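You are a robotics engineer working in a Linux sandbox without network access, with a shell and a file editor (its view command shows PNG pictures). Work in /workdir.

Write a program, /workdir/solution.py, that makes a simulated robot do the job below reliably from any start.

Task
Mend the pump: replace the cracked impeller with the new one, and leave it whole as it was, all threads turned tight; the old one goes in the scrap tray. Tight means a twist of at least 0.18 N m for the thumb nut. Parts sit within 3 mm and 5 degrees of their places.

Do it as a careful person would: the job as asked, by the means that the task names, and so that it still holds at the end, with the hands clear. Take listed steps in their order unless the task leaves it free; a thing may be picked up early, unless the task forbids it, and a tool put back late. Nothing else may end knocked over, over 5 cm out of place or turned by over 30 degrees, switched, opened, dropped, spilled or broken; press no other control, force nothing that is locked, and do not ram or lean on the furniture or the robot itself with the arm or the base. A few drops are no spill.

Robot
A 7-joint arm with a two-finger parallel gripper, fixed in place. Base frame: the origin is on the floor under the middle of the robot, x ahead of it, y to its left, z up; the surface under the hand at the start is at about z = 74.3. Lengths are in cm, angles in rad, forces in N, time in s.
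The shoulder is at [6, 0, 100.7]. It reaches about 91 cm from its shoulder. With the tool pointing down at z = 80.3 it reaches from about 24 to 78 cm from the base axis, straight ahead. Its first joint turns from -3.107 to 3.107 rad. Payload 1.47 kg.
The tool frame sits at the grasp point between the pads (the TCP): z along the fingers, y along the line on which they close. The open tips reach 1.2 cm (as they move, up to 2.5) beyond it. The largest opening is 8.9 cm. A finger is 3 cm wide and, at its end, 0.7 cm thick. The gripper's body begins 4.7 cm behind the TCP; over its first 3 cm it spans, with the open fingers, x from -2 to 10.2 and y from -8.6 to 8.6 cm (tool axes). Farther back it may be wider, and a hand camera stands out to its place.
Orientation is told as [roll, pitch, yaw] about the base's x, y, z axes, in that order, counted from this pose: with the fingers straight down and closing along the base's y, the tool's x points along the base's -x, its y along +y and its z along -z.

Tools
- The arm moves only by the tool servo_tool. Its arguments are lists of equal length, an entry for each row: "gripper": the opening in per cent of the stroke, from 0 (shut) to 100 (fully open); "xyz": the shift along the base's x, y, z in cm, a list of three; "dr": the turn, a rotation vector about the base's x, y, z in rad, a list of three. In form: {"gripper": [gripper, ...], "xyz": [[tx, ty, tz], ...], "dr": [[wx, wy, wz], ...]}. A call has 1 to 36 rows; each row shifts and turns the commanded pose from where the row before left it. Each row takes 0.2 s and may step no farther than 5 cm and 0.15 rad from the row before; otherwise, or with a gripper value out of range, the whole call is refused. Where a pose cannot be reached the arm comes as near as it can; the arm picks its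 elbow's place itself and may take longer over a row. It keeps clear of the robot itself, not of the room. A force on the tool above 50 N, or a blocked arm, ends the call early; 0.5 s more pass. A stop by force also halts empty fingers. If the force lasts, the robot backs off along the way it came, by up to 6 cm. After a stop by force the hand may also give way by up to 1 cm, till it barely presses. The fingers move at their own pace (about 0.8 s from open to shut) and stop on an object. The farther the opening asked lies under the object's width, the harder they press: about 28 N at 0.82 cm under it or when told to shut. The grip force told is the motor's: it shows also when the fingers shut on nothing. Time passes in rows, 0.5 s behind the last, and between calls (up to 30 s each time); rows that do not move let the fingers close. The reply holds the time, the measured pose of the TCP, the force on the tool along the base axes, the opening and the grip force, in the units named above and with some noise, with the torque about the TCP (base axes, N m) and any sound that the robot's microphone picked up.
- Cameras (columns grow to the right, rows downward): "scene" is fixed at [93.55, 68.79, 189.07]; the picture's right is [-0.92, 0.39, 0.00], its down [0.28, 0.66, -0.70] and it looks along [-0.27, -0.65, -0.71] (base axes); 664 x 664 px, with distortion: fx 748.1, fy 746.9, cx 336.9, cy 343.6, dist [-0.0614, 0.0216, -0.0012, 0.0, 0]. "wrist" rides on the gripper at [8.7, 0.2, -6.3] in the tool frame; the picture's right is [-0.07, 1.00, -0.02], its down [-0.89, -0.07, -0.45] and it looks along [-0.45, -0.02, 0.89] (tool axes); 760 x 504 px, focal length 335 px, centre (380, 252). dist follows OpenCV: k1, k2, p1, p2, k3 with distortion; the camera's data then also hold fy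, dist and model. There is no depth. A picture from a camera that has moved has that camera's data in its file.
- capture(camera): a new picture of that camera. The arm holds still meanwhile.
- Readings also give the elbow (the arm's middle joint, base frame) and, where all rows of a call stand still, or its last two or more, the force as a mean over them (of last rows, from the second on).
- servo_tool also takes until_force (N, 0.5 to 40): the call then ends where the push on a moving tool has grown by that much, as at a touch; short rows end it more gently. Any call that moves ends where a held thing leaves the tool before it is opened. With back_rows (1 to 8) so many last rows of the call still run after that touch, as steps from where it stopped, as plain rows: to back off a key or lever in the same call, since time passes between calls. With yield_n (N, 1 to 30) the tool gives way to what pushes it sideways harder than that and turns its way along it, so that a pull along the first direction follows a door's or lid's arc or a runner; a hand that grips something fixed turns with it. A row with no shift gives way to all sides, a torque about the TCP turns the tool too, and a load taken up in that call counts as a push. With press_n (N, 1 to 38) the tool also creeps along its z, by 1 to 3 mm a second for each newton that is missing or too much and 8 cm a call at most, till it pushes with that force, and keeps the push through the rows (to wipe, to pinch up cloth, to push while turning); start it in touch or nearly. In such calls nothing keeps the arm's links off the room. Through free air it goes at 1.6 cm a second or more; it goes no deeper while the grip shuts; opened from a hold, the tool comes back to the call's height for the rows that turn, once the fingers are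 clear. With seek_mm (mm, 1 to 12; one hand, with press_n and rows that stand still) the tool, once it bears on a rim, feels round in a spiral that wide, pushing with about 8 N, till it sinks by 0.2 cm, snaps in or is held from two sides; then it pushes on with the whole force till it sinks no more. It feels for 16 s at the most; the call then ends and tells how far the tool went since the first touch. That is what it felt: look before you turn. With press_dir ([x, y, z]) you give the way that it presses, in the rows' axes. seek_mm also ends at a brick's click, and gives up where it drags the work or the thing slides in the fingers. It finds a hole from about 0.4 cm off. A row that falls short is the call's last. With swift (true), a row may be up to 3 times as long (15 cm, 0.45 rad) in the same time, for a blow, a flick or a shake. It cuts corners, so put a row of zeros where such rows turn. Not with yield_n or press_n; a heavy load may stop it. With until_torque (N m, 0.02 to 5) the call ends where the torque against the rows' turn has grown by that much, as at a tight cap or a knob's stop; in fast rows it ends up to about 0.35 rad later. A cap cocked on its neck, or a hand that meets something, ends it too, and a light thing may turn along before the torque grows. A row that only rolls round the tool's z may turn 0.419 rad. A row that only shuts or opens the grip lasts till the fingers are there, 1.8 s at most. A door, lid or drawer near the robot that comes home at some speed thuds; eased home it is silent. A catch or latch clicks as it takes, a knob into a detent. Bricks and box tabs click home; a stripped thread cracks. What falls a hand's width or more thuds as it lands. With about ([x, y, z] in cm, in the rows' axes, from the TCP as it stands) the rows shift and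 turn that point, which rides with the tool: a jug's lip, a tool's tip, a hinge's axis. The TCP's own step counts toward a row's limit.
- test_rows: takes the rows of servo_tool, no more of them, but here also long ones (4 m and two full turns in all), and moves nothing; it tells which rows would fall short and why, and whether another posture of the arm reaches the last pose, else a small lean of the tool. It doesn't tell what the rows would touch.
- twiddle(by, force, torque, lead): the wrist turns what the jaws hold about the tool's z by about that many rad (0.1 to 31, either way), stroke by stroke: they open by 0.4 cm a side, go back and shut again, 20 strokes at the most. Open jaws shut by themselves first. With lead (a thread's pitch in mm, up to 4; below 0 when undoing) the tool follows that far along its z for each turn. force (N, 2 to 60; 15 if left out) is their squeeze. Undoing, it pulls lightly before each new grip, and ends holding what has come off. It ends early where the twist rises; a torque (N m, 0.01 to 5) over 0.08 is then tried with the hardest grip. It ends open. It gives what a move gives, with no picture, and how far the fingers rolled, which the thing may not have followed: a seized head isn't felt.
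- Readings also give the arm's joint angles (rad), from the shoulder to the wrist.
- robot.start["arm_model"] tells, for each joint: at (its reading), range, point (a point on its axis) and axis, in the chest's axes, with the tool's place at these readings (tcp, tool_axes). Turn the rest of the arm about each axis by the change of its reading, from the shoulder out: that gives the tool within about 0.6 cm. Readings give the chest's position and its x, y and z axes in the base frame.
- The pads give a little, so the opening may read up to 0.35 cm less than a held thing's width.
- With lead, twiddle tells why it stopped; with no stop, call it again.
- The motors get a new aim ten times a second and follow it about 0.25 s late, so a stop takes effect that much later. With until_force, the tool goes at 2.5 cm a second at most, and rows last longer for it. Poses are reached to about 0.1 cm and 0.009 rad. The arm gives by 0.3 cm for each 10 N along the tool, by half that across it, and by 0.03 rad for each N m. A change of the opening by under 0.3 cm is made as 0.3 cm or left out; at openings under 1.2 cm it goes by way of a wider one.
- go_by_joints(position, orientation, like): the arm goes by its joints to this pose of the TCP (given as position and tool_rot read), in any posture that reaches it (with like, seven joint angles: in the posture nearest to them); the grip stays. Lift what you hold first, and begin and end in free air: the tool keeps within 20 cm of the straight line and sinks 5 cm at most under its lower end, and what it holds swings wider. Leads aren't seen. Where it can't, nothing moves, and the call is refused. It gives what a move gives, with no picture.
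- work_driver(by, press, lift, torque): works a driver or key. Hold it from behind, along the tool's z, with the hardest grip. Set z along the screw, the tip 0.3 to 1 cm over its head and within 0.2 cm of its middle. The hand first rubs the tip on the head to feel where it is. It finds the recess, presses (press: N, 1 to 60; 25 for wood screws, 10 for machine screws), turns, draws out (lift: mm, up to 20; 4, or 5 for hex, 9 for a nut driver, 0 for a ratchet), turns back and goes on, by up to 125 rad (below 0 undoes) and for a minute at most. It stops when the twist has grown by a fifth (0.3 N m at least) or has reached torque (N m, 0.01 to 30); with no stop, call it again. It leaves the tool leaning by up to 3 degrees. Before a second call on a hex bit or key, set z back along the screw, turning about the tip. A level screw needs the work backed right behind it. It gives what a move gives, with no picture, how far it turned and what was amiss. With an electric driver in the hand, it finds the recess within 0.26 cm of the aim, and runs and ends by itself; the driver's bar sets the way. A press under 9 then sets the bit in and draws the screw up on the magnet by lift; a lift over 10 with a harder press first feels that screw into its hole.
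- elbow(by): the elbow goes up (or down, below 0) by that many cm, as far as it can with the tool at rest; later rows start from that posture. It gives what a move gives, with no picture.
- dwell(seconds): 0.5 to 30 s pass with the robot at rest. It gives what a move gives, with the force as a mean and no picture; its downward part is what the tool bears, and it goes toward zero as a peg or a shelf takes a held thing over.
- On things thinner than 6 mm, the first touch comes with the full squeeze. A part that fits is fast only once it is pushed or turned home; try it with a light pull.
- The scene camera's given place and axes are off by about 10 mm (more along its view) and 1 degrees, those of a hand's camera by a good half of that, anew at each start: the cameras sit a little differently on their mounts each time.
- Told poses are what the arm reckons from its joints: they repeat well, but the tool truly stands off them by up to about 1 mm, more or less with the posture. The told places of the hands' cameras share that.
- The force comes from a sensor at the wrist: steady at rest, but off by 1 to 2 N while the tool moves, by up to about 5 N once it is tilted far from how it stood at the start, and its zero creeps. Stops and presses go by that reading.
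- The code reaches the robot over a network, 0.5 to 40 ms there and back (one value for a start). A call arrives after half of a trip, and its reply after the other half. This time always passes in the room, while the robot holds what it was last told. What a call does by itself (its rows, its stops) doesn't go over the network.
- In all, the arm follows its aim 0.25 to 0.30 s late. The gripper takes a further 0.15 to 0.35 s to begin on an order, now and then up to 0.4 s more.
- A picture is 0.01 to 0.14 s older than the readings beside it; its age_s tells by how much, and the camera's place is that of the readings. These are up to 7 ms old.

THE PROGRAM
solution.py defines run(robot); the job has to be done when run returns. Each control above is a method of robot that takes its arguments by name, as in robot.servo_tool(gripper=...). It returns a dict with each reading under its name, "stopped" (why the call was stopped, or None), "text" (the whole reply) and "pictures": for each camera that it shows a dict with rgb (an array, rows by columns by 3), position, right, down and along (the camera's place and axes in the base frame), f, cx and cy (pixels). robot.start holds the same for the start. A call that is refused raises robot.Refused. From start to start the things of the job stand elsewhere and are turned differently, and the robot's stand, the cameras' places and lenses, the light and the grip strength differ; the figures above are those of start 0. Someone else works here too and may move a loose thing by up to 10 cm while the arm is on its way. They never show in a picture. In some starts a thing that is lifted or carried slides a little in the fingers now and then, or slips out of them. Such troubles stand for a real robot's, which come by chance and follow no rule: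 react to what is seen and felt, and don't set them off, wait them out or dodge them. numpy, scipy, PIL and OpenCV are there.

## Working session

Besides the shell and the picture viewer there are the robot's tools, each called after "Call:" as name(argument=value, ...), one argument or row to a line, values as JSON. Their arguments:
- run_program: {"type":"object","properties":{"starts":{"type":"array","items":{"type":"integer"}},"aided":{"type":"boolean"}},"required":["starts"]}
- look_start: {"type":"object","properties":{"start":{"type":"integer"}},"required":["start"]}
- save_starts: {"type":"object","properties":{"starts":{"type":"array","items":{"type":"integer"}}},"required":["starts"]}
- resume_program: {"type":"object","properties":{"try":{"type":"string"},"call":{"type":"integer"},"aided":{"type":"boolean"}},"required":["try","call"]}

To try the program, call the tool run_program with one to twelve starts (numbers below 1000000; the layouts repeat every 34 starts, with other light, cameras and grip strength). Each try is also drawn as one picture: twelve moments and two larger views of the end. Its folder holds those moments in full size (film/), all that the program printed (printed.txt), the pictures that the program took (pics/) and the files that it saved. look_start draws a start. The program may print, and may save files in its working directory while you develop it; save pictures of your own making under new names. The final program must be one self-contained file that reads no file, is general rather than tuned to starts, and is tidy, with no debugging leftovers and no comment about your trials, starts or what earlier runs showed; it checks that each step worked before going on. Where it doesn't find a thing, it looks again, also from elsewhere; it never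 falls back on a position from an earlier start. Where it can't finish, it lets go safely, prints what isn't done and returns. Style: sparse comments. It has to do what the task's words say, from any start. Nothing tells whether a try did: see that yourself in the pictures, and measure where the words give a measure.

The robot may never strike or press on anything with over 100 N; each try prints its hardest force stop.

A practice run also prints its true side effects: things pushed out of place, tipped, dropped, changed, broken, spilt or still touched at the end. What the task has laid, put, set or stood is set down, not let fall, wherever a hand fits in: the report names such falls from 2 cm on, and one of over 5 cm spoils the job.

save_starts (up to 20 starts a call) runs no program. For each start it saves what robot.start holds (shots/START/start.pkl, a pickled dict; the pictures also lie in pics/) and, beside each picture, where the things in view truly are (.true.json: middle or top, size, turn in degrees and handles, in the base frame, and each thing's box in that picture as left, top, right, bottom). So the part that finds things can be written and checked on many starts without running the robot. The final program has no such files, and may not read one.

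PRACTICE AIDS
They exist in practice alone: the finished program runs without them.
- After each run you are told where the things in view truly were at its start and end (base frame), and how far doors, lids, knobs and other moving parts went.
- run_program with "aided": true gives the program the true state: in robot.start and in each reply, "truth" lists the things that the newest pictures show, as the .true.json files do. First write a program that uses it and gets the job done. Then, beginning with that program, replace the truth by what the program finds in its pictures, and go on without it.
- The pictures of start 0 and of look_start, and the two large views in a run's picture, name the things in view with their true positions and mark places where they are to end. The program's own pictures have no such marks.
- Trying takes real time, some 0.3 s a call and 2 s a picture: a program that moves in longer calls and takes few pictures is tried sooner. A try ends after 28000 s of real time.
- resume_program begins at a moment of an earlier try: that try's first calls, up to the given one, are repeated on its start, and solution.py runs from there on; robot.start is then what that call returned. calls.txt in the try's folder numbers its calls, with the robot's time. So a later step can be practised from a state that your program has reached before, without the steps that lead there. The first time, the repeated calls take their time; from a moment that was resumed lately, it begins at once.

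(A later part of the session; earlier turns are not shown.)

View /workdir/v/sc0.png

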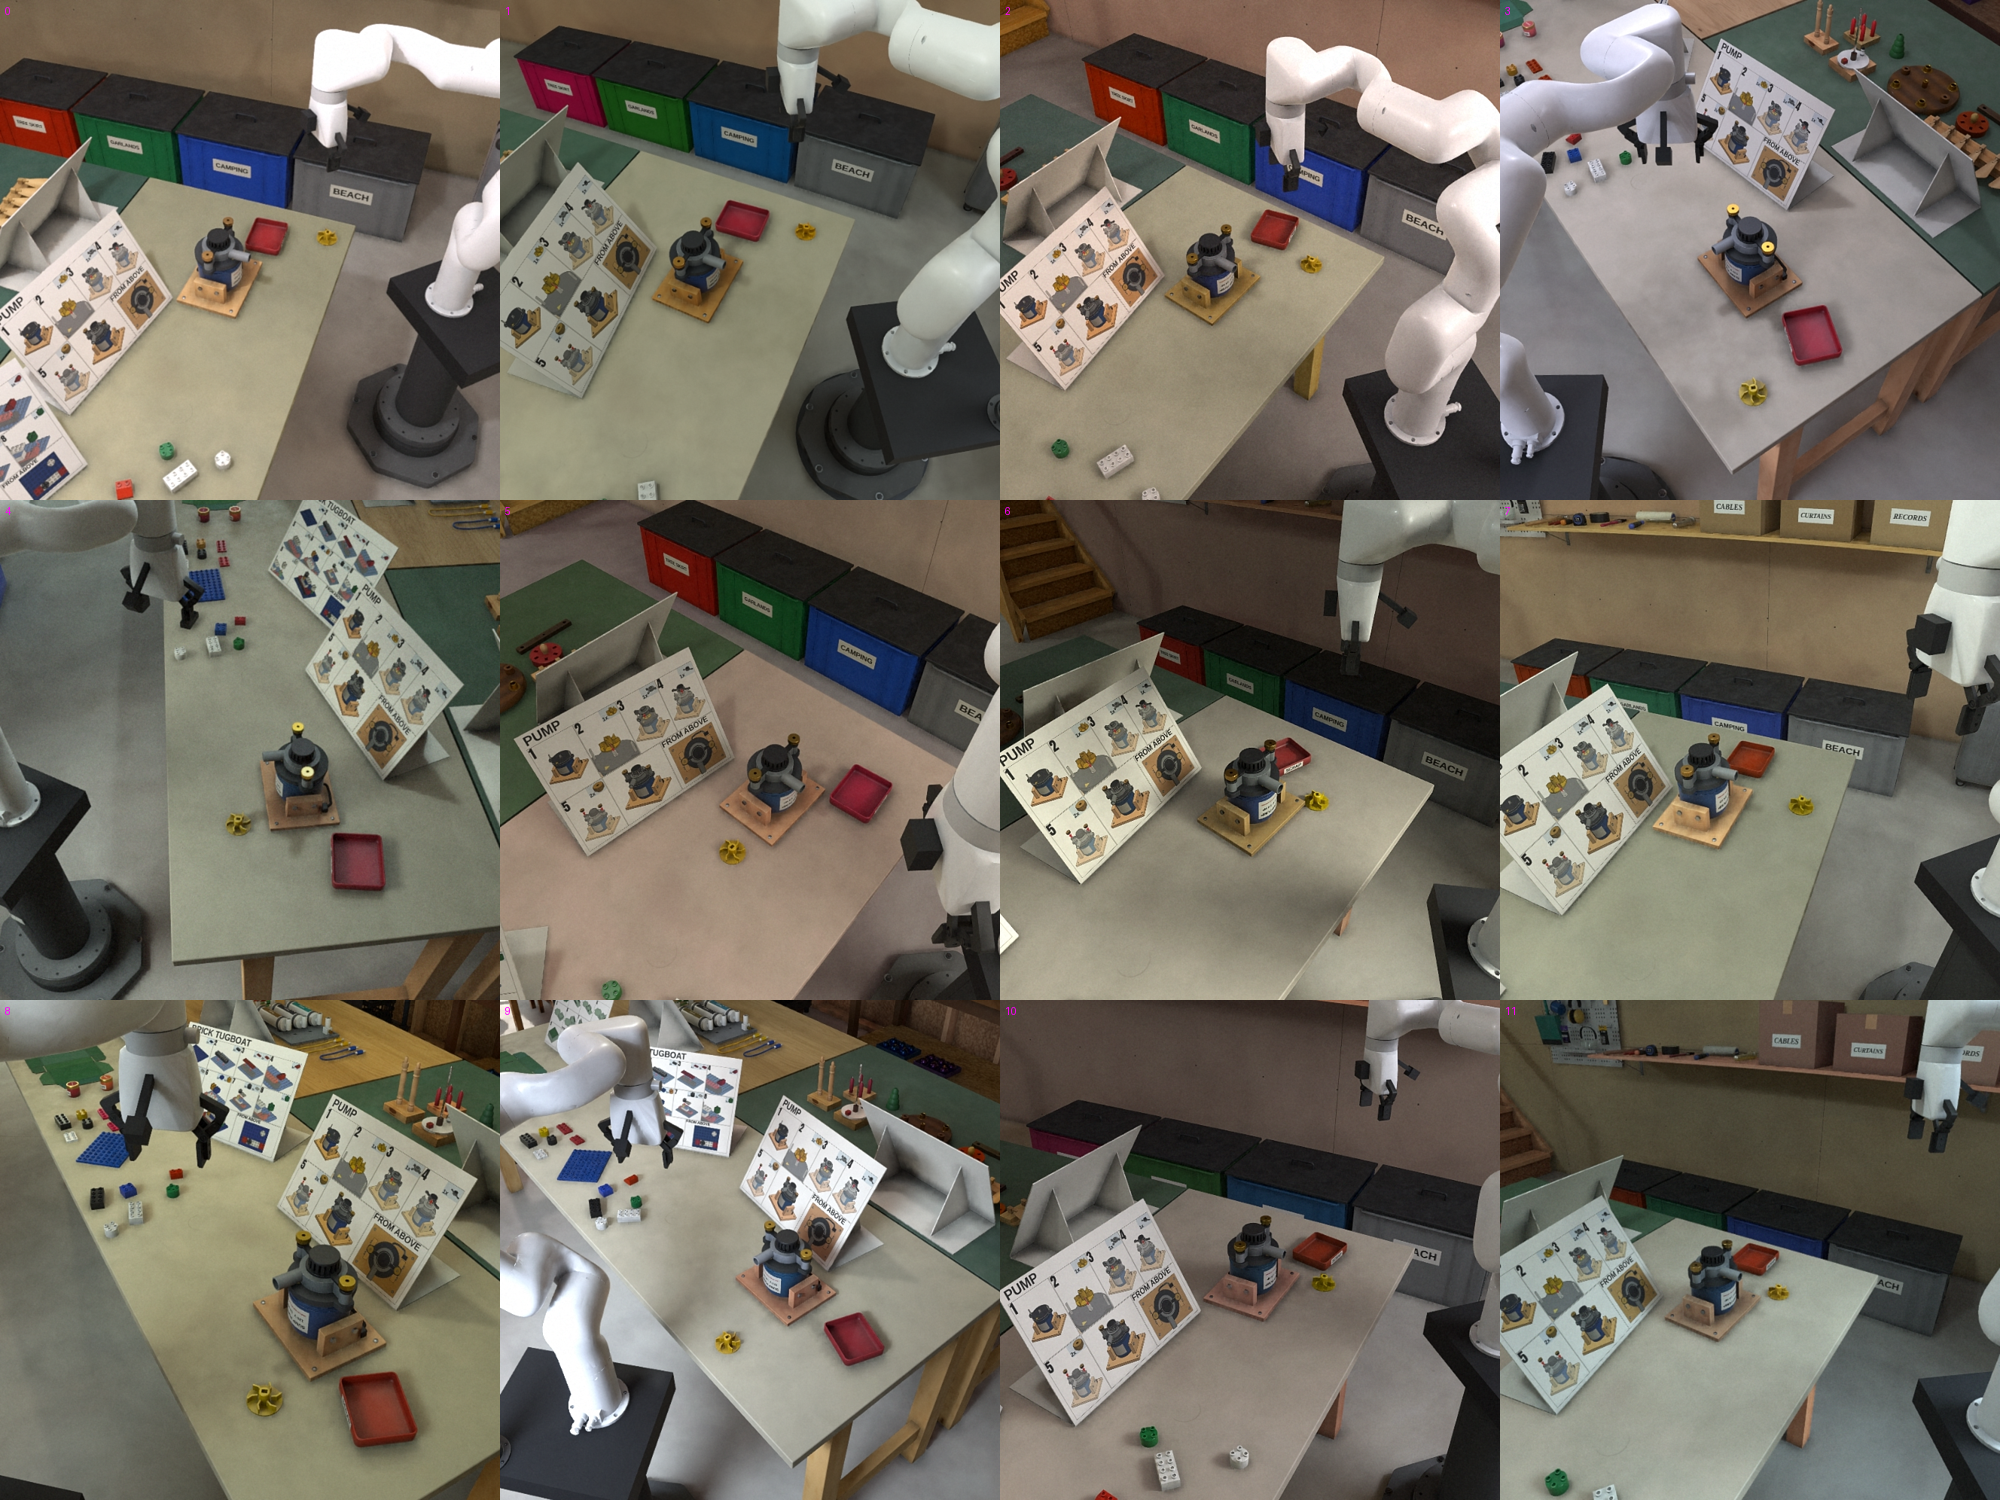

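View /workdir/v/wr0.png

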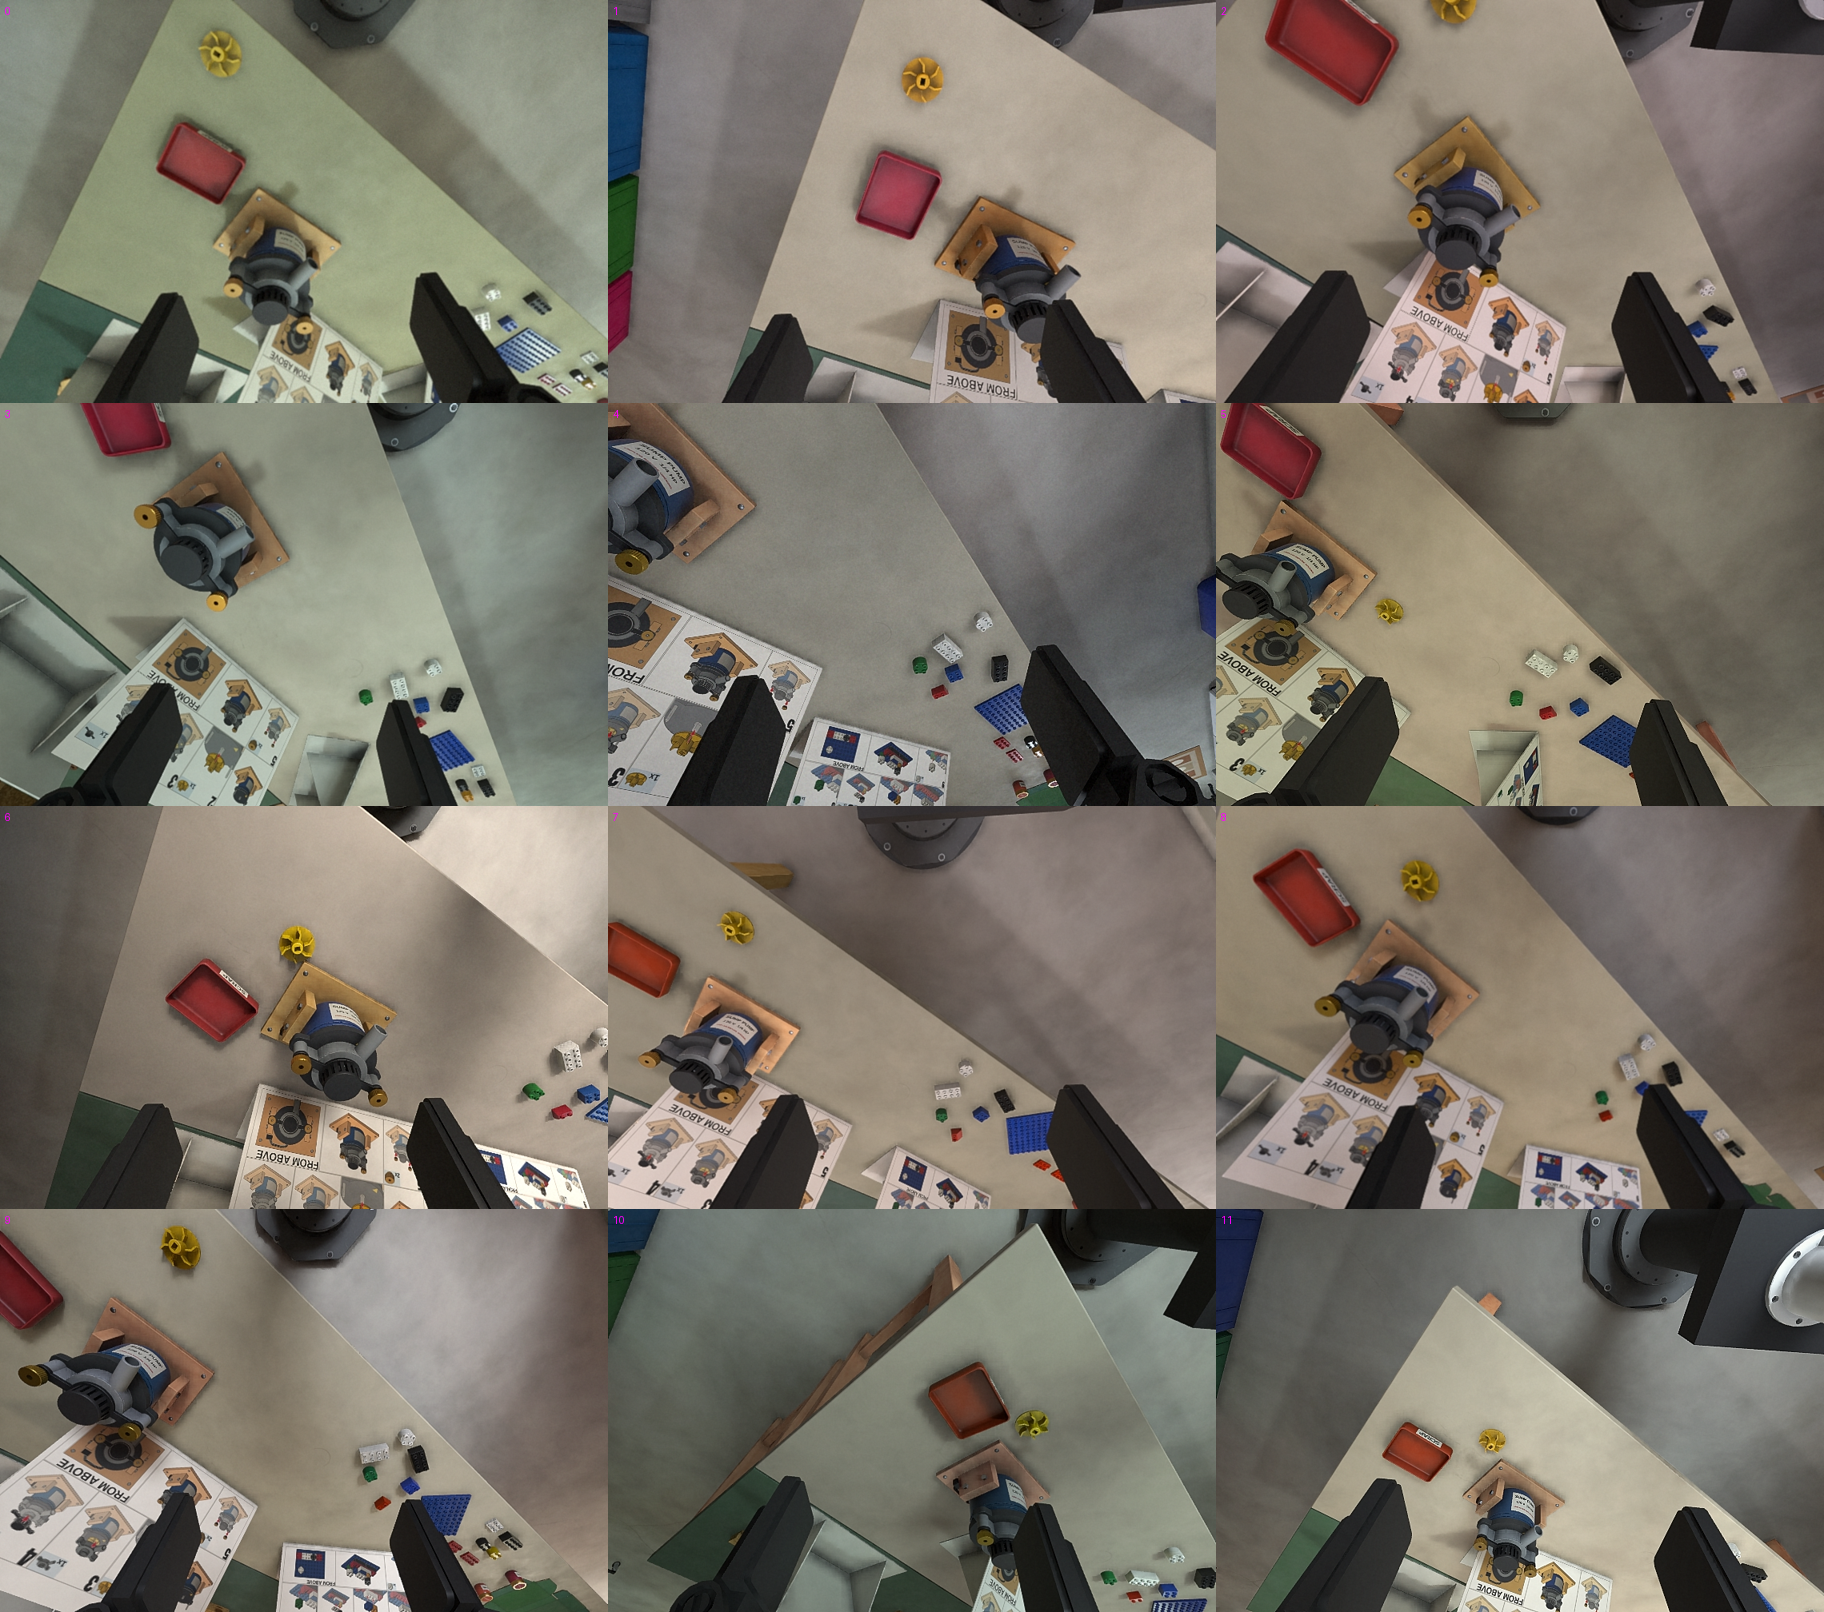

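```bash
cd /workdir; python3 -c "
import json,pickle,numpy as np
for s in range(34):
    d=pickle.load(open(f'shots/{s}/start.pkl','rb'))
    th={}
    for c in ('scene','wrist'):
        for t in json.load(open(f'shots/{s}/pics/000_{c}.true.json'))['things']:
            th.setdefault(t['name'],[]).append(t)
    st=th['pump strainer'][0]; c=np.array(st['centre'][:2]); a=np.radians(st['yaw']); R=np.array([[np.cos(a),np.sin(a)],[-np.sin(a),np.cos(a)]])
    im=th['new impeller'][0]; tr=th.get('scrap tray',[None])[0]
    w=d['pictures']['wrist']; p=np.array(d['position'])
    tab=im['foot_top_z'][0]
    print(s,'pump',c,st['yaw'],'sc',st['size'][0],'top',round(st['foot_top_z'][1]-tab,1),'tab',tab,'imp',(R@(im['centre'][:2]-c)).round(0),im['tilt'],'tray',None if tr is None else ((R@(tr['centre'][:2]-c)).round(0),tr['tilt']),'cam',(w['position']-p).round(1),w['along'].round(2),round(w['f']), set(th)-{'new impeller','pump housing','pump strainer','thumb nut','scrap tray','sump scrap'})
"
```

```text
0 pump [ 60.  -29.8] -133.0 sc 15.8 top 18.0 tab 74.3 imp [ 27. -23.] 0 tray (array([21., -6.]), 0) cam [-8.7  0.1  6.3] [ 0.45 -0.02 -0.89] 335 set()
1 pump [ 51.4 -24.9] -121.0 sc 14.3 top 16.4 tab 73.7 imp [ 25. -19.] 0 tray (array([21., -2.]), 0) cam [-9.  -0.3  5.9] [ 0.45 -0.05 -0.89] 357 set()
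2 pump [ 38.4 -46.9] -142.0 sc 14.5 top 16.6 tab 74.5 imp [ 21. -16.] 0 tray (array([26., -1.]), 0) cam [-8.6  0.1  5.7] [ 0.52  0.06 -0.85] 356 set()
3 pump [ 42.4 -43.9] -146.0 sc 14.9 top 17.1 tab 73.1 imp [ 25. -17.] 0 tray None cam [-9.2  0.1  6.2] [ 0.47  0.01 -0.88] 325 set()
4 pump [ 36.2 -57.5] -148.0 sc 14.3 top 16.4 tab 75.0 imp [  7. -14.] 0 tray None cam [-9.3 -0.4  6. ] [ 0.56  0.06 -0.83] 374 set()
5 pump [ 52.1 -36.5] -133.0 sc 14.4 top 16.5 tab 74.1 imp [-16.  -2.] 0 tray None cam [-8.8  0.2  5.8] [ 0.48 -0.05 -0.87] 367 set()
6 pump [ 55.1 -26.5] -120.0 sc 14.9 top 17.1 tab 75.0 imp [ 12. -10.] 0 tray (array([20.,  6.]), 0) cam [-8.8 -0.4  6.2] [ 0.48  0.04 -0.88] 340 set()
7 pump [ 53.6 -45.1] -132.0 sc 15.4 top 17.6 tab 73.4 imp [ 10. -21.] 0 tray None cam [-8.5 -0.1  5.9] [ 0.47 -0.04 -0.88] 330 set()
8 pump [ 56.1 -43.2] -141.0 sc 15.6 top 17.8 tab 73.8 imp [ 10. -17.] 0 tray None cam [-9.4 -0.6  6.1] [ 0.49 -0.04 -0.87] 311 set()
9 pump [ 46.1 -32.9] -130.0 sc 14.9 top 17.0 tab 74.4 imp [  5. -22.] 0 tray None cam [-8.5 -0.3  6. ] [ 0.46  0.03 -0.89] 307 set()
10 pump [ 51.7 -33. ] -135.0 sc 14.6 top 16.8 tab 74.4 imp [ 10. -14.] 0 tray (array([21., -9.]), 0) cam [-9.   0.1  6. ] [ 0.57 -0.05 -0.82] 345 set()
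11 pump [ 55.3 -40.3] -127.0 sc 14.1 top 16.1 tab 73.5 imp [ 14. -10.] 0 tray None cam [-8.8 -0.6  5.9] [ 0.52 -0.03 -0.85] 355 set()
12 pump [ 31.5 -50.2] -150.0 sc 16.2 top 18.5 tab 73.0 imp [ 13. -19.] 0 tray (array([19.,  4.]), 0) cam [-8.4 -0.6  5.9] [ 0.57  0.02 -0.82] 382 set()
13 pump [ 46.7 -40.6] -138.0 sc 16.2 top 18.6 tab 74.9 imp [ 24. -12.] 0 tray (array([16.,  2.]), 6) cam [-8.7 -0.3  6. ] [ 0.51  0.07 -0.86] 303 set()
14 pump [ 53.9 -26.1] -131.0 sc 14.8 top 16.9 tab 74.4 imp [ 24. -11.] 0 tray None cam [-9.3  0.1  5.9] [ 0.51  0.05 -0.86] 312 set()
15 pump [ 62.4 -31.1] -128.0 sc 15.4 top 17.6 tab 73.5 imp [  7. -17.] 0 tray None cam [-8.2  0.2  5.8] [ 0.51  0.06 -0.86] 336 set()
16 pump [ 64.3 -26.4] -122.0 sc 16.0 top 18.3 tab 74.4 imp [ 12. -11.] 0 tray None cam [-8.5 -0.7  5.9] [ 0.56 -0.05 -0.83] 371 set()
17 pump [ 61.1 -29.5] -125.0 sc 15.9 top 18.3 tab 74.4 imp [  6. -13.] 0 tray None cam [-8.7  0.1  6.2] [ 0.52 -0.02 -0.85] 324 set()
18 pump [ 49.8 -40. ] -136.0 sc 15.9 top 18.2 tab 73.5 imp [  6. -20.] 0 tray None cam [-8.8 -0.3  5.9] [ 0.53  0.04 -0.85] 354 set()
19 pump [ 43.4 -42.8] -137.0 sc 15.2 top 17.5 tab 73.1 imp [  7. -12.] 0 tray None cam [-8.7 -0.6  6.1] [ 0.44  0.03 -0.9 ] 343 set()
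20 pump [ 43.9 -39.7] -140.0 sc 14.9 top 17.1 tab 74.5 imp [  2. -18.] 0 tray (array([21.,  2.]), 0) cam [-8.8 -0.5  5.8] [ 0.58  0.01 -0.81] 352 set()
21 pump [ 61.6 -27.8] -130.0 sc 15.2 top 17.4 tab 74.3 imp [ 13. -12.] 0 tray None cam [-9.4  0.3  6.2] [ 0.58 -0.   -0.82] 377 set()
22 pump [ 46.4 -45. ] -145.0 sc 15.6 top 17.9 tab 74.4 imp [26. -9.] 0 tray None cam [-8.6 -0.6  6.3] [ 0.56  0.   -0.83] 346 set()
23 pump [ 46.5 -42.9] -138.0 sc 15.5 top 17.7 tab 74.3 imp [  7. -12.] 0 tray (array([21., -9.]), 0) cam [-9.2 -0.6  6.3] [ 0.54 -0.04 -0.84] 348 set()
24 pump [ 45.5 -54.2] -148.0 sc 14.0 top 16.0 tab 73.1 imp [ 25. -16.] 0 tray None cam [-8.4 -0.6  5.8] [ 0.48  0.04 -0.88] 306 set()
25 pump [ 58.6 -33.2] -128.0 sc 13.9 top 15.9 tab 73.2 imp [22. -2.] 0 tray None cam [-9.3  0.2  6.1] [ 0.53 -0.06 -0.85] 336 set()
26 pump [ 59.4 -26.5] -132.0 sc 15.2 top 17.4 tab 74.6 imp [ -4. -15.] 0 tray None cam [-9.   0.3  6.4] [ 0.5  -0.02 -0.86] 319 set()
27 pump [ 50.1 -37.4] -136.0 sc 14.3 top 16.4 tab 73.9 imp [  4. -21.] 0 tray None cam [-8.8  0.3  6.1] [ 0.52  0.05 -0.86] 326 set()
28 pump [ 42.8 -46.6] -140.0 sc 15.5 top 17.8 tab 74.2 imp [ 10. -19.] 0 tray None cam [-8.6 -0.1  5.9] [ 0.49 -0.   -0.87] 362 set()
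29 pump [ 52.8 -38.5] -131.0 sc 15.8 top 18.1 tab 74.0 imp [ 25. -17.] 0 tray None cam [-8.8  0.1  6.3] [ 0.55  0.05 -0.83] 371 set()
30 pump [ 59.2 -35.9] -133.0 sc 14.0 top 16.1 tab 73.0 imp [ 17. -19.] 0 tray None cam [-9.1 -0.6  6.2] [ 0.49 -0.06 -0.87] 303 set()
31 pump [ 36.2 -52.4] -150.0 sc 15.5 top 17.8 tab 74.0 imp [ 17. -17.] 0 tray None cam [-8.4  0.2  5.8] [ 0.56  0.05 -0.82] 358 set()
32 pump [ 43.2 -45.9] -141.0 sc 14.8 top 16.9 tab 74.9 imp [ 12. -17.] 0 tray None cam [-8.9 -0.7  6.2] [ 0.49  0.05 -0.87] 310 set()
33 pump [ 51.9 -34.4] -132.0 sc 15.1 top 17.3 tab 74.1 imp [24. -5.] 0 tray None cam [-9.   0.5  6.4] [ 0.53  0.05 -0.85] 348 set()
```

View /workdir/v/sc1.png

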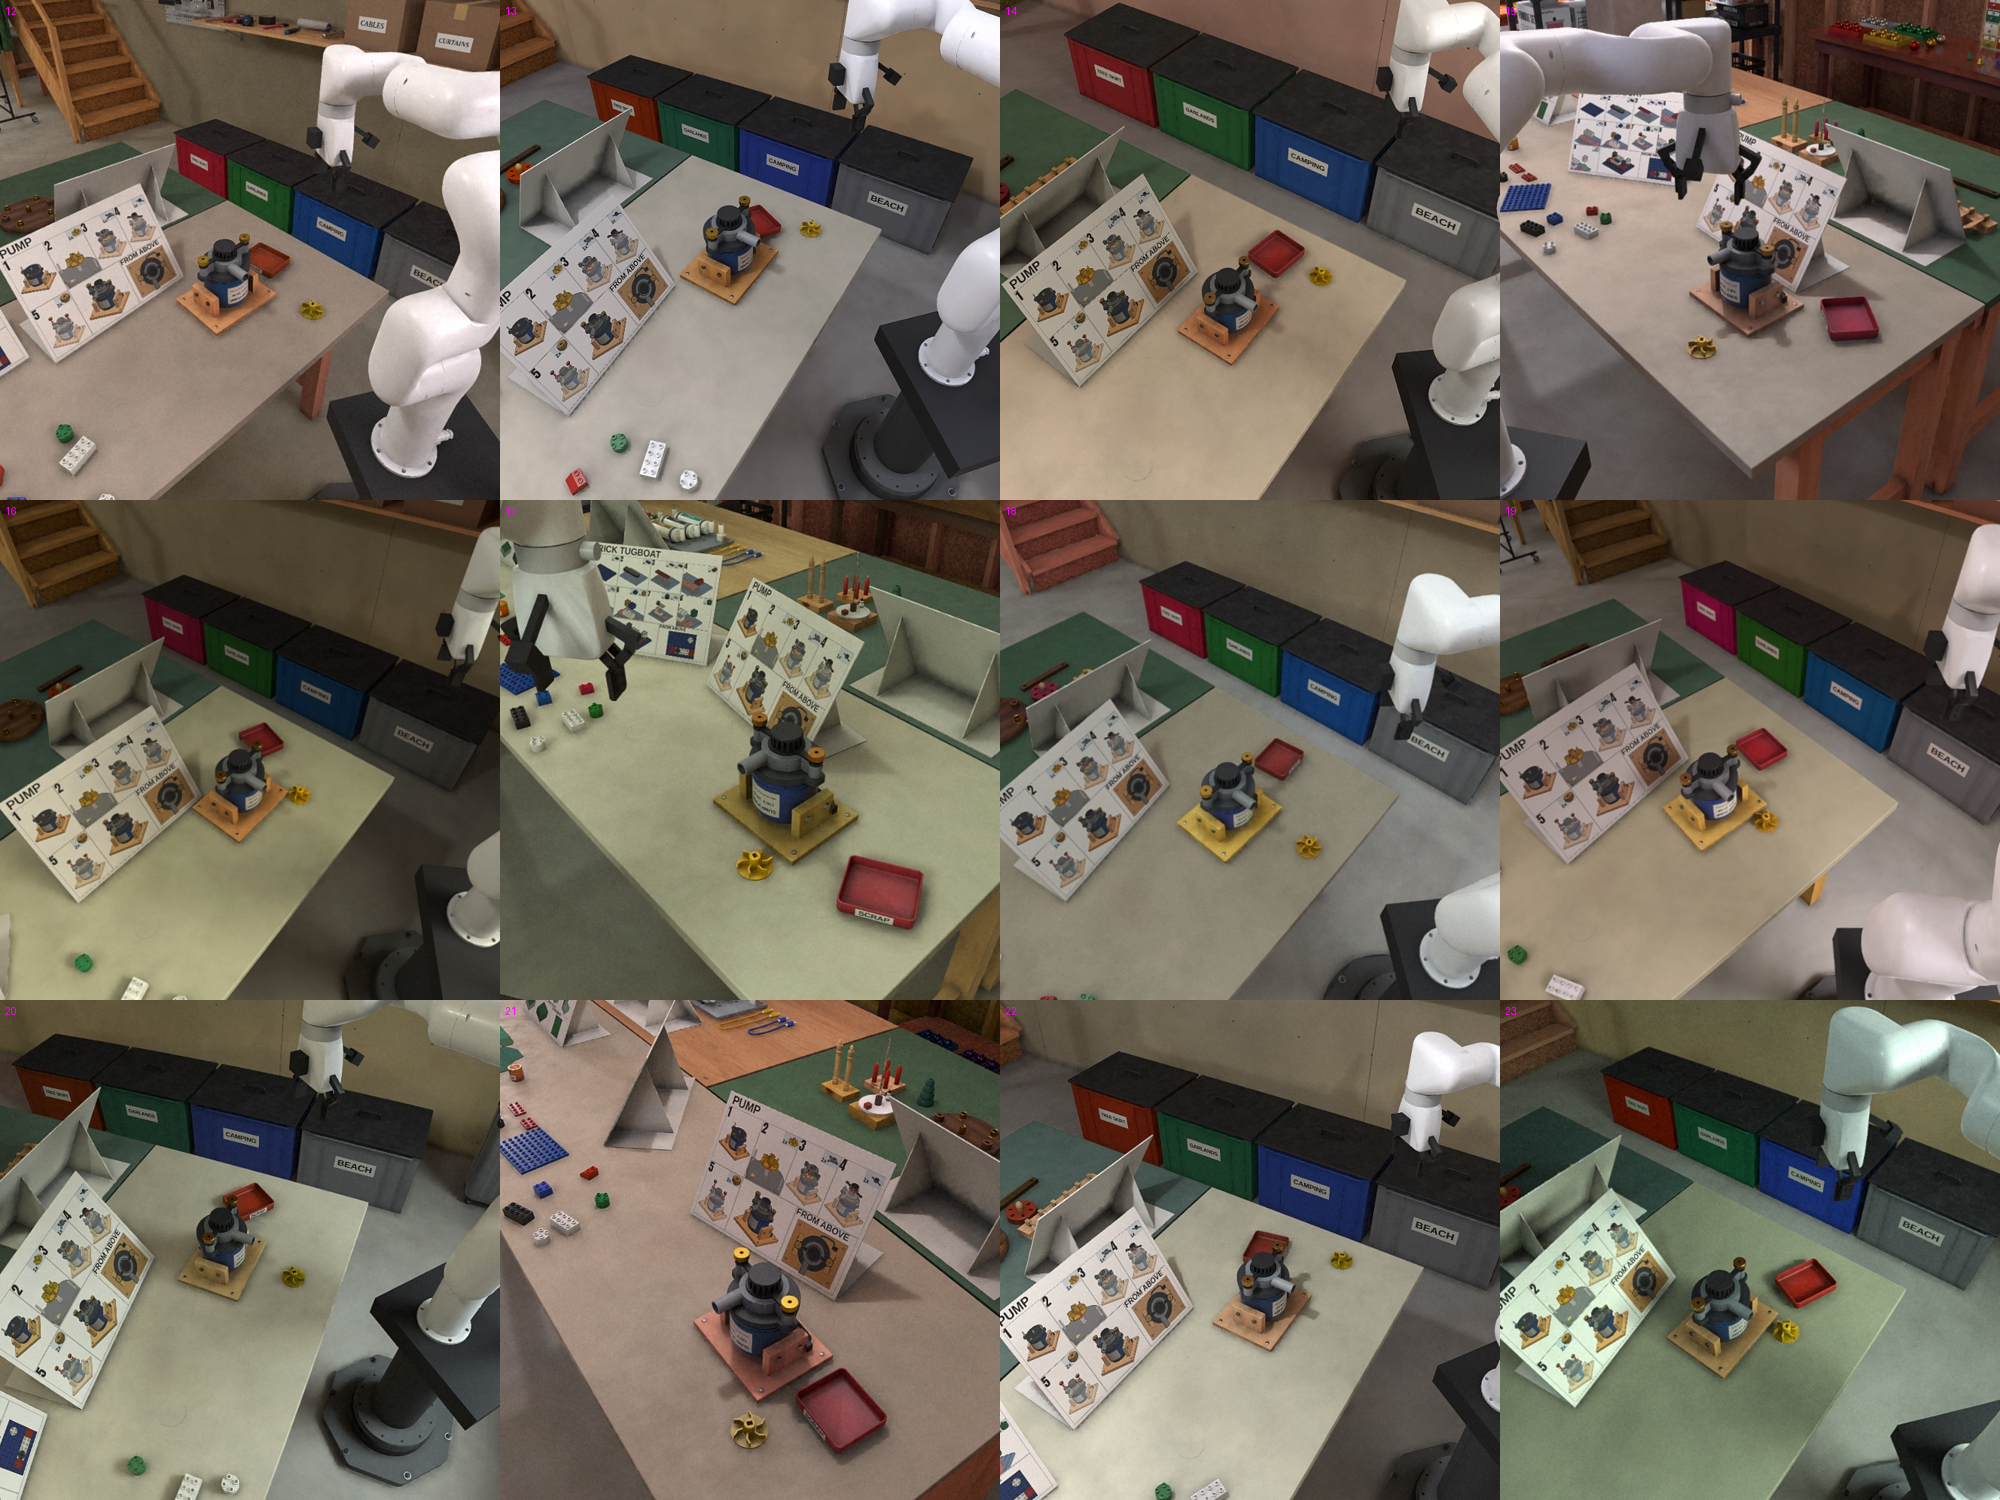

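View /workdir/v/sc2.png

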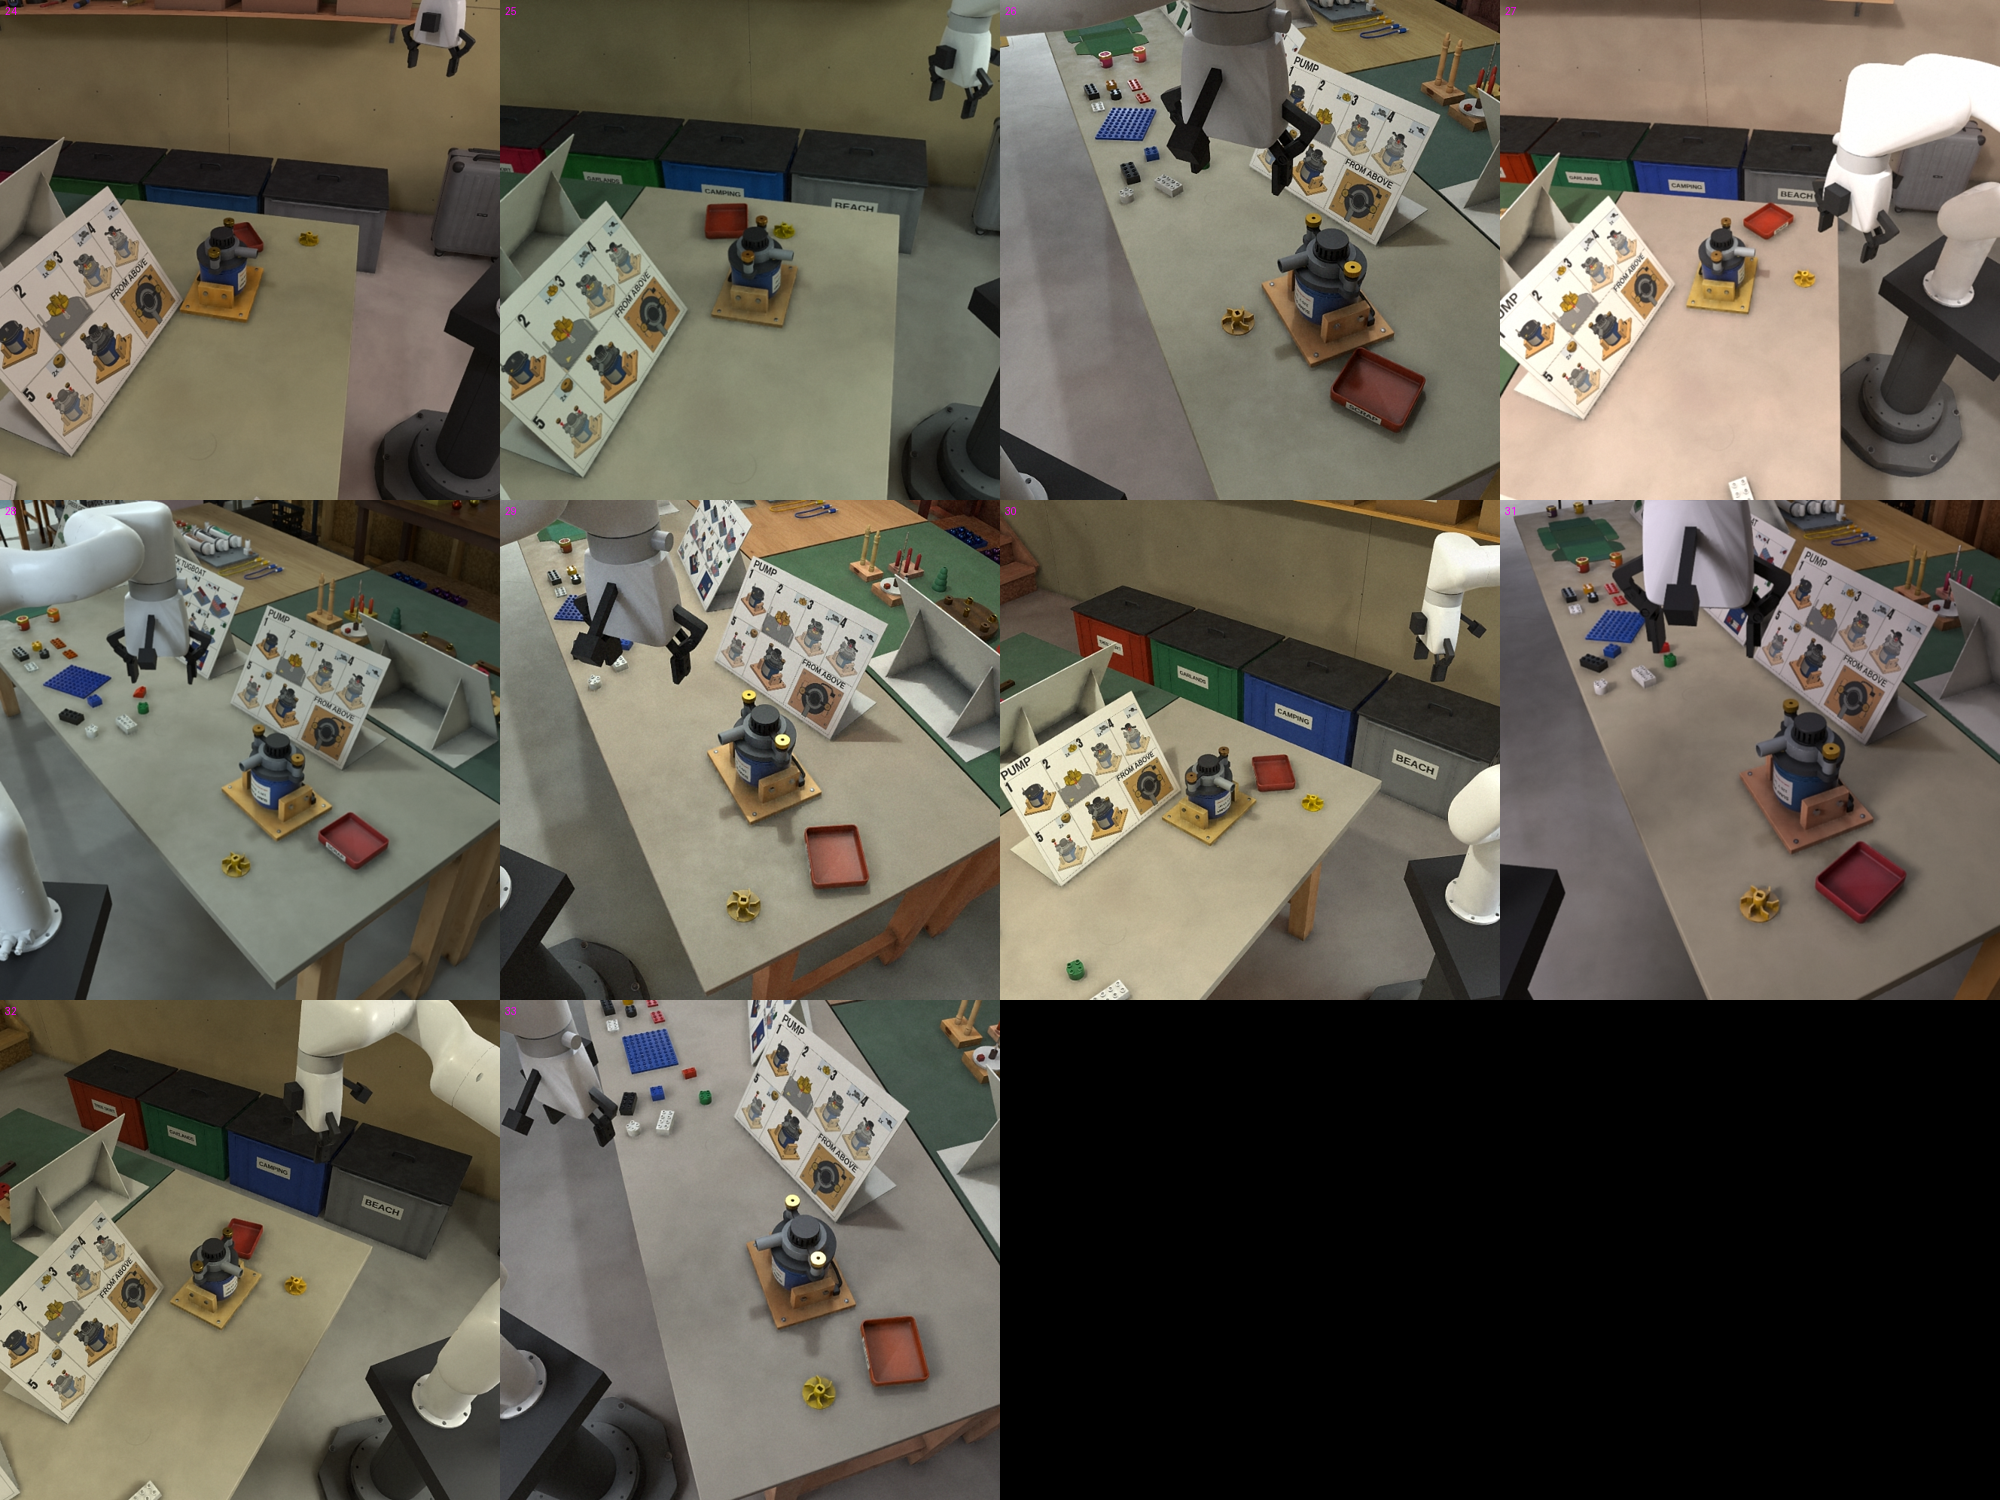

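```bash
cd /workdir; mkdir -p dev; cat > dev/base0.py <<'EOF'
import numpy as np, cv2, pickle
from scipy.spatial.transform import Rotation as Rot
R0 = np.diag([-1., 1., -1.])
def Rz(a): return Rot.from_rotvec([0,0,a]).as_matrix()
class Arm:
    def __init__(s, robot):
        s.r = robot; s.last = robot.start; s.grip = 100.; s.n=0
    @property
    def p(s): return np.array(s.last['position'], float)
    @property
    def R(s): return Rot.from_euler('xyz', s.last['tool_rot']).as_matrix()
    @property
    def yaw(s):
        y = s.last['tool_rot'][2]; q=s.last['joint angles']
        ref = np.pi+q[0]+q[2]-q[6]
        return y+2*np.pi*round((ref-y)/2/np.pi)
    def log(s, tag):
        l=s.last
        print(tag, 't',l['t'],'p',l['position'],'r',l['tool_rot'],'F',l['wrist_force'],'T',l['ft_torque'],'gap',l['finger_gap'],l['gripper_force'],'q7',l['joint angles'][6],'stop',l['stopped'],'pics',list(l.get('pictures',{})))
    def call(s, name, **k):
        s.last = getattr(s.r,name)(**k); s.log(name)
        extra=[x for x in s.last['text'].split('\n') if x.split(':')[0] not in ('t','position','tool_rot','wrist_force','ft_torque','finger_gap','gripper_force','joint angles','elbow','chest position','chest axes')]
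        if extra: print('    ',extra)
        return s.last
    def go(s, p=None, yaw=None, grip=None, tilt=0., step=3., **k):
        p = s.p if p is None else np.array(p,float)
        yaw = s.yaw if yaw is None else yaw
        if grip is not None: s.grip=grip
        dy = yaw-s.yaw; Rs=s.R
        Rt = Rz(yaw)@Rot.from_rotvec([0,tilt,0]).as_matrix()
        e = Rot.from_matrix(Rz(-dy)@Rt@Rs.T).as_rotvec()
        d = p-s.p
        n = int(max(1,np.ceil(np.linalg.norm(d)/step),np.ceil((abs(dy)+np.linalg.norm(e))/0.14)))
        Rk=[Rz(dy*i/n)@Rot.from_rotvec(e*i/n).as_matrix() for i in range(n+1)]
        dr=[Rot.from_matrix(Rk[i+1]@Rk[i].T).as_rotvec().tolist() for i in range(n)]
        for i in range(0,n,36):
            m=len(dr[i:i+36])
            s.call('servo_tool',gripper=[s.grip]*m,xyz=[(d/n).tolist()]*m,dr=dr[i:i+36],**k)
        return s.last
    def jaws(s,g,n=1):
        s.grip=g
        return s.call('servo_tool',gripper=[g]*n,xyz=[[0,0,0]]*n,dr=[[0,0,0]]*n)
    def snap(s,cam='wrist'):
        r=s.r.capture(camera=cam); s.last=r; s.n+=1
        if 'truth' in r: print('   truth',[(t['name'],t.get('centre'),t['size'],t['yaw'],t.get('tilt')) for t in r['truth']])
        return r['pictures'][cam]
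def things(r,name): return [t for t in r['truth'] if t['name']==name]
EOF
cat dev/base0.py > solution.py; cat >> solution.py <<'EOF'
def run(robot):
    a=Arm(robot)
    print(robot.start.keys()); print(robot.start['truth'])
    st=things(robot.start,'pump strainer')[0]; c=np.array(st['centre']); 
    imp=np.array(things(robot.start,'new impeller')[0]['centre'])
    py=np.radians(st['yaw'])
    y0=py+np.pi/2+np.pi/2   # tool -x along the studs
    a.go([c[0]-5,c[1]+5,c[2]+14],0.)
    a.snap()
    for yaw,h in ((0.,5),(y0,5),(y0+np.pi/2,8),(y0+np.pi,5)):
        f=np.array([np.cos(yaw),np.sin(yaw),0])
        a.go(c+[0,0,12],yaw)
        a.go(c+[0,0,h]+f*1.5,yaw); a.snap()
        a.go(c+[0,0,h]-f*3,yaw); a.snap()
    a.go(c+[0,0,15],0.)
    a.go(imp+[0,0,28],0.)
    a.go(imp+[6,0,4],0.); a.snap()
    a.go(imp+[0,0,3],0.); a.snap()
    a.jaws(0); a.snap()
    a.jaws(30); a.snap()
    a.jaws(60); a.snap()
    a.snap('scene')
    print(a.last['text'])
EOF
```

```text
(no output)
```

Call:
run_program(
  starts=[0],
  aided=true,
)

```text
start 0: the program crashed; ended at 2 s after 2 calls; force stops 0; side effects: none; picture: runs/003_start0/film.png
truly, at the start (base frame, cm): new impeller middle [24.9, -33.9, 75.6], turned 53.0 degrees; pump housing middle [58.3, -28.2, 89.0], turned -133.0 degrees; pump strainer middle [60.0, -29.8, 90.9], turned -133.0 degrees; thumb nut middle [64.7, -24.9, 90.9], turned -133.0 degrees; thumb nut middle [55.4, -34.6, 90.9], turned -133.0 degrees; sump scrap top [41.4, -40.6, 74.7], turned -129.0 degrees; scrap tray middle [41.4, -40.6, 75.5], turned -129.0 degrees
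truly, at the end (base frame, cm): new impeller middle [24.9, -33.9, 75.6], turned 53.0 degrees; pump housing middle [58.3, -28.2, 89.0], turned -133.0 degrees; pump strainer middle [60.0, -29.8, 90.9], turned -133.0 degrees; thumb nut middle [64.7, -24.9, 90.9], turned -133.0 degrees; thumb nut middle [55.4, -34.6, 90.9], turned -133.0 degrees; sump scrap top [41.4, -40.6, 74.7], turned -129.0 degrees; scrap tray middle [41.4, -40.6, 75.5], turned -129.0 degrees
dict_keys(['stopped', 'text', 't', 'position', 'tool_rot', 'wrist_force', 'ft_torque', 'finger_gap', 'gripper_force', 'joint angles', 'elbow', 'chest position', 'chest axes', 'truth', 'pictures', 'arm_model'])
[{'name': 'new impeller', 'centre': [24.9, -33.9, 75.6], 'size': [6.1, 6.1, 2.7], 'yaw': 53.0, 'tilt': 0, 'foot_top_z': [74.3, 77.0]}, {'name': 'pump housing', 'centre': [58.3, -28.2, 89.0], 'size': [15.6, 13.1, 3.9], 'yaw': -133.0, 'tilt': 0, 'foot_top_z': [87.1, 91.0]}, {'name': 'pump strainer', 'centre': [60.0, -29.8, 90.9], 'size': [15.8, 6.3, 2.8], 'yaw': -133.0, 'tilt': 0, 'foot_top_z': [89.5, 92.3]}, {'name': 'thumb nut', 'centre': [64.7, -24.9, 90.9], 'size': [2.7, 2.7, 1.7], 'yaw': -133.0, 'tilt': 0, 'foot_top_z': [90.0, 91.7]}, {'name': 'thumb nut', 'centre': [55.4, -34.6, 90.9], 'size': [2.7, 2.7, 1.7], 'yaw': -133.0, 'tilt': 0, 'foot_top_z': [90.0, 91.7]}, {'name': 'sump scrap', 'top': [41.4, -40.6, 74.7], 'size': [11.8, 9.5], 'yaw': -129.0}, {'name': 'scrap tray', 'centre': [41.4, -40.6, 75.5], 'size': [12.4, 10.1, 2.5], 'yaw': -129.0, 'tilt': 0, 'foot_top_z': [74.3, 76.8]}]
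servo_tool t 2.3 p [55.04, -24.77, 104.93] r [0.002, 0.001, 0.0] F [-0.3, 0.1, -0.5] T [-0.03, -0.04, 0.0] gap 8.88 0.1 q7 2.683 stop None pics []
     ["joints allow a turn about the tool's z of: [0.349, -6.283]"]
   truth [('new impeller', [24.9, -33.9, 75.6], [6.1, 6.1, 2.7], 53.0, 0), ('pump housing', [58.3, -28.2, 89.0], [15.6, 13.1, 3.9], -133.0, 0), ('pump strainer', [60.0, -29.8, 90.9], [15.8, 6.3, 2.8], -133.0, 0), ('thumb nut', [64.7, -24.9, 90.9], [2.7, 2.7, 1.7], -133.0, 0), ('thumb nut', [55.4, -34.6, 90.9], [2.7, 2.7, 1.7], -133.0, 0), ('sump scrap', None, [11.8, 9.5], -129.0, None), ('scrap tray', [41.4, -40.6, 75.5], [12.4, 10.1, 2.5], -129.0, 0)]
Traceback (most recent call last):
  File "solution.py", line 59, in run
    a.go(c+[0,0,12],yaw)
    ~~~~^^^^^^^^^^^^^^^^
  File "solution.py", line 29, in go
    dy = yaw-s.yaw; Rs=s.R
             ^^^^^
  File "solution.py", line 14, in yaw
    y = s.last['tool_rot'][2]; q=s.last['joint angles']
        ~~~~~~^^^^^^^^^^^^
KeyError: 'tool_rot'
```

```bash
cd /workdir; sed -i "s/r=s.r.capture(camera=cam); s.last=r; s.n+=1/r=s.r.capture(camera=cam); s.cap=r; s.n+=1/" dev/base0.py solution.py; sed -i "s/print(a.last\['text'\])/print(a.cap['text'], a.cap.keys())/; s/print(robot.start.keys()); print(robot.start\['truth'\])/pass/" solution.py;  sed -i "s/if 'truth' in r: print/if 'truth' in r and getattr(s,'verb',0): print/" solution.py dev/base0.py; ls -R runs | head -30
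```

```text
runs:
003_start0

runs/003_start0:
calls.txt
film
film.png
pics
printed.txt
solution.py

runs/003_start0/film:
00_0s.png
01_0s.png
02_0s.png
03_0s.png
04_0s.png
05_0s.png
06_2s.png
07_2s.png
08_2s.png
09_2s.png
10_2s.png
11_2s.png

runs/003_start0/pics:
000_scene.json
000_scene.png
000_wrist.json
000_wrist.png
```

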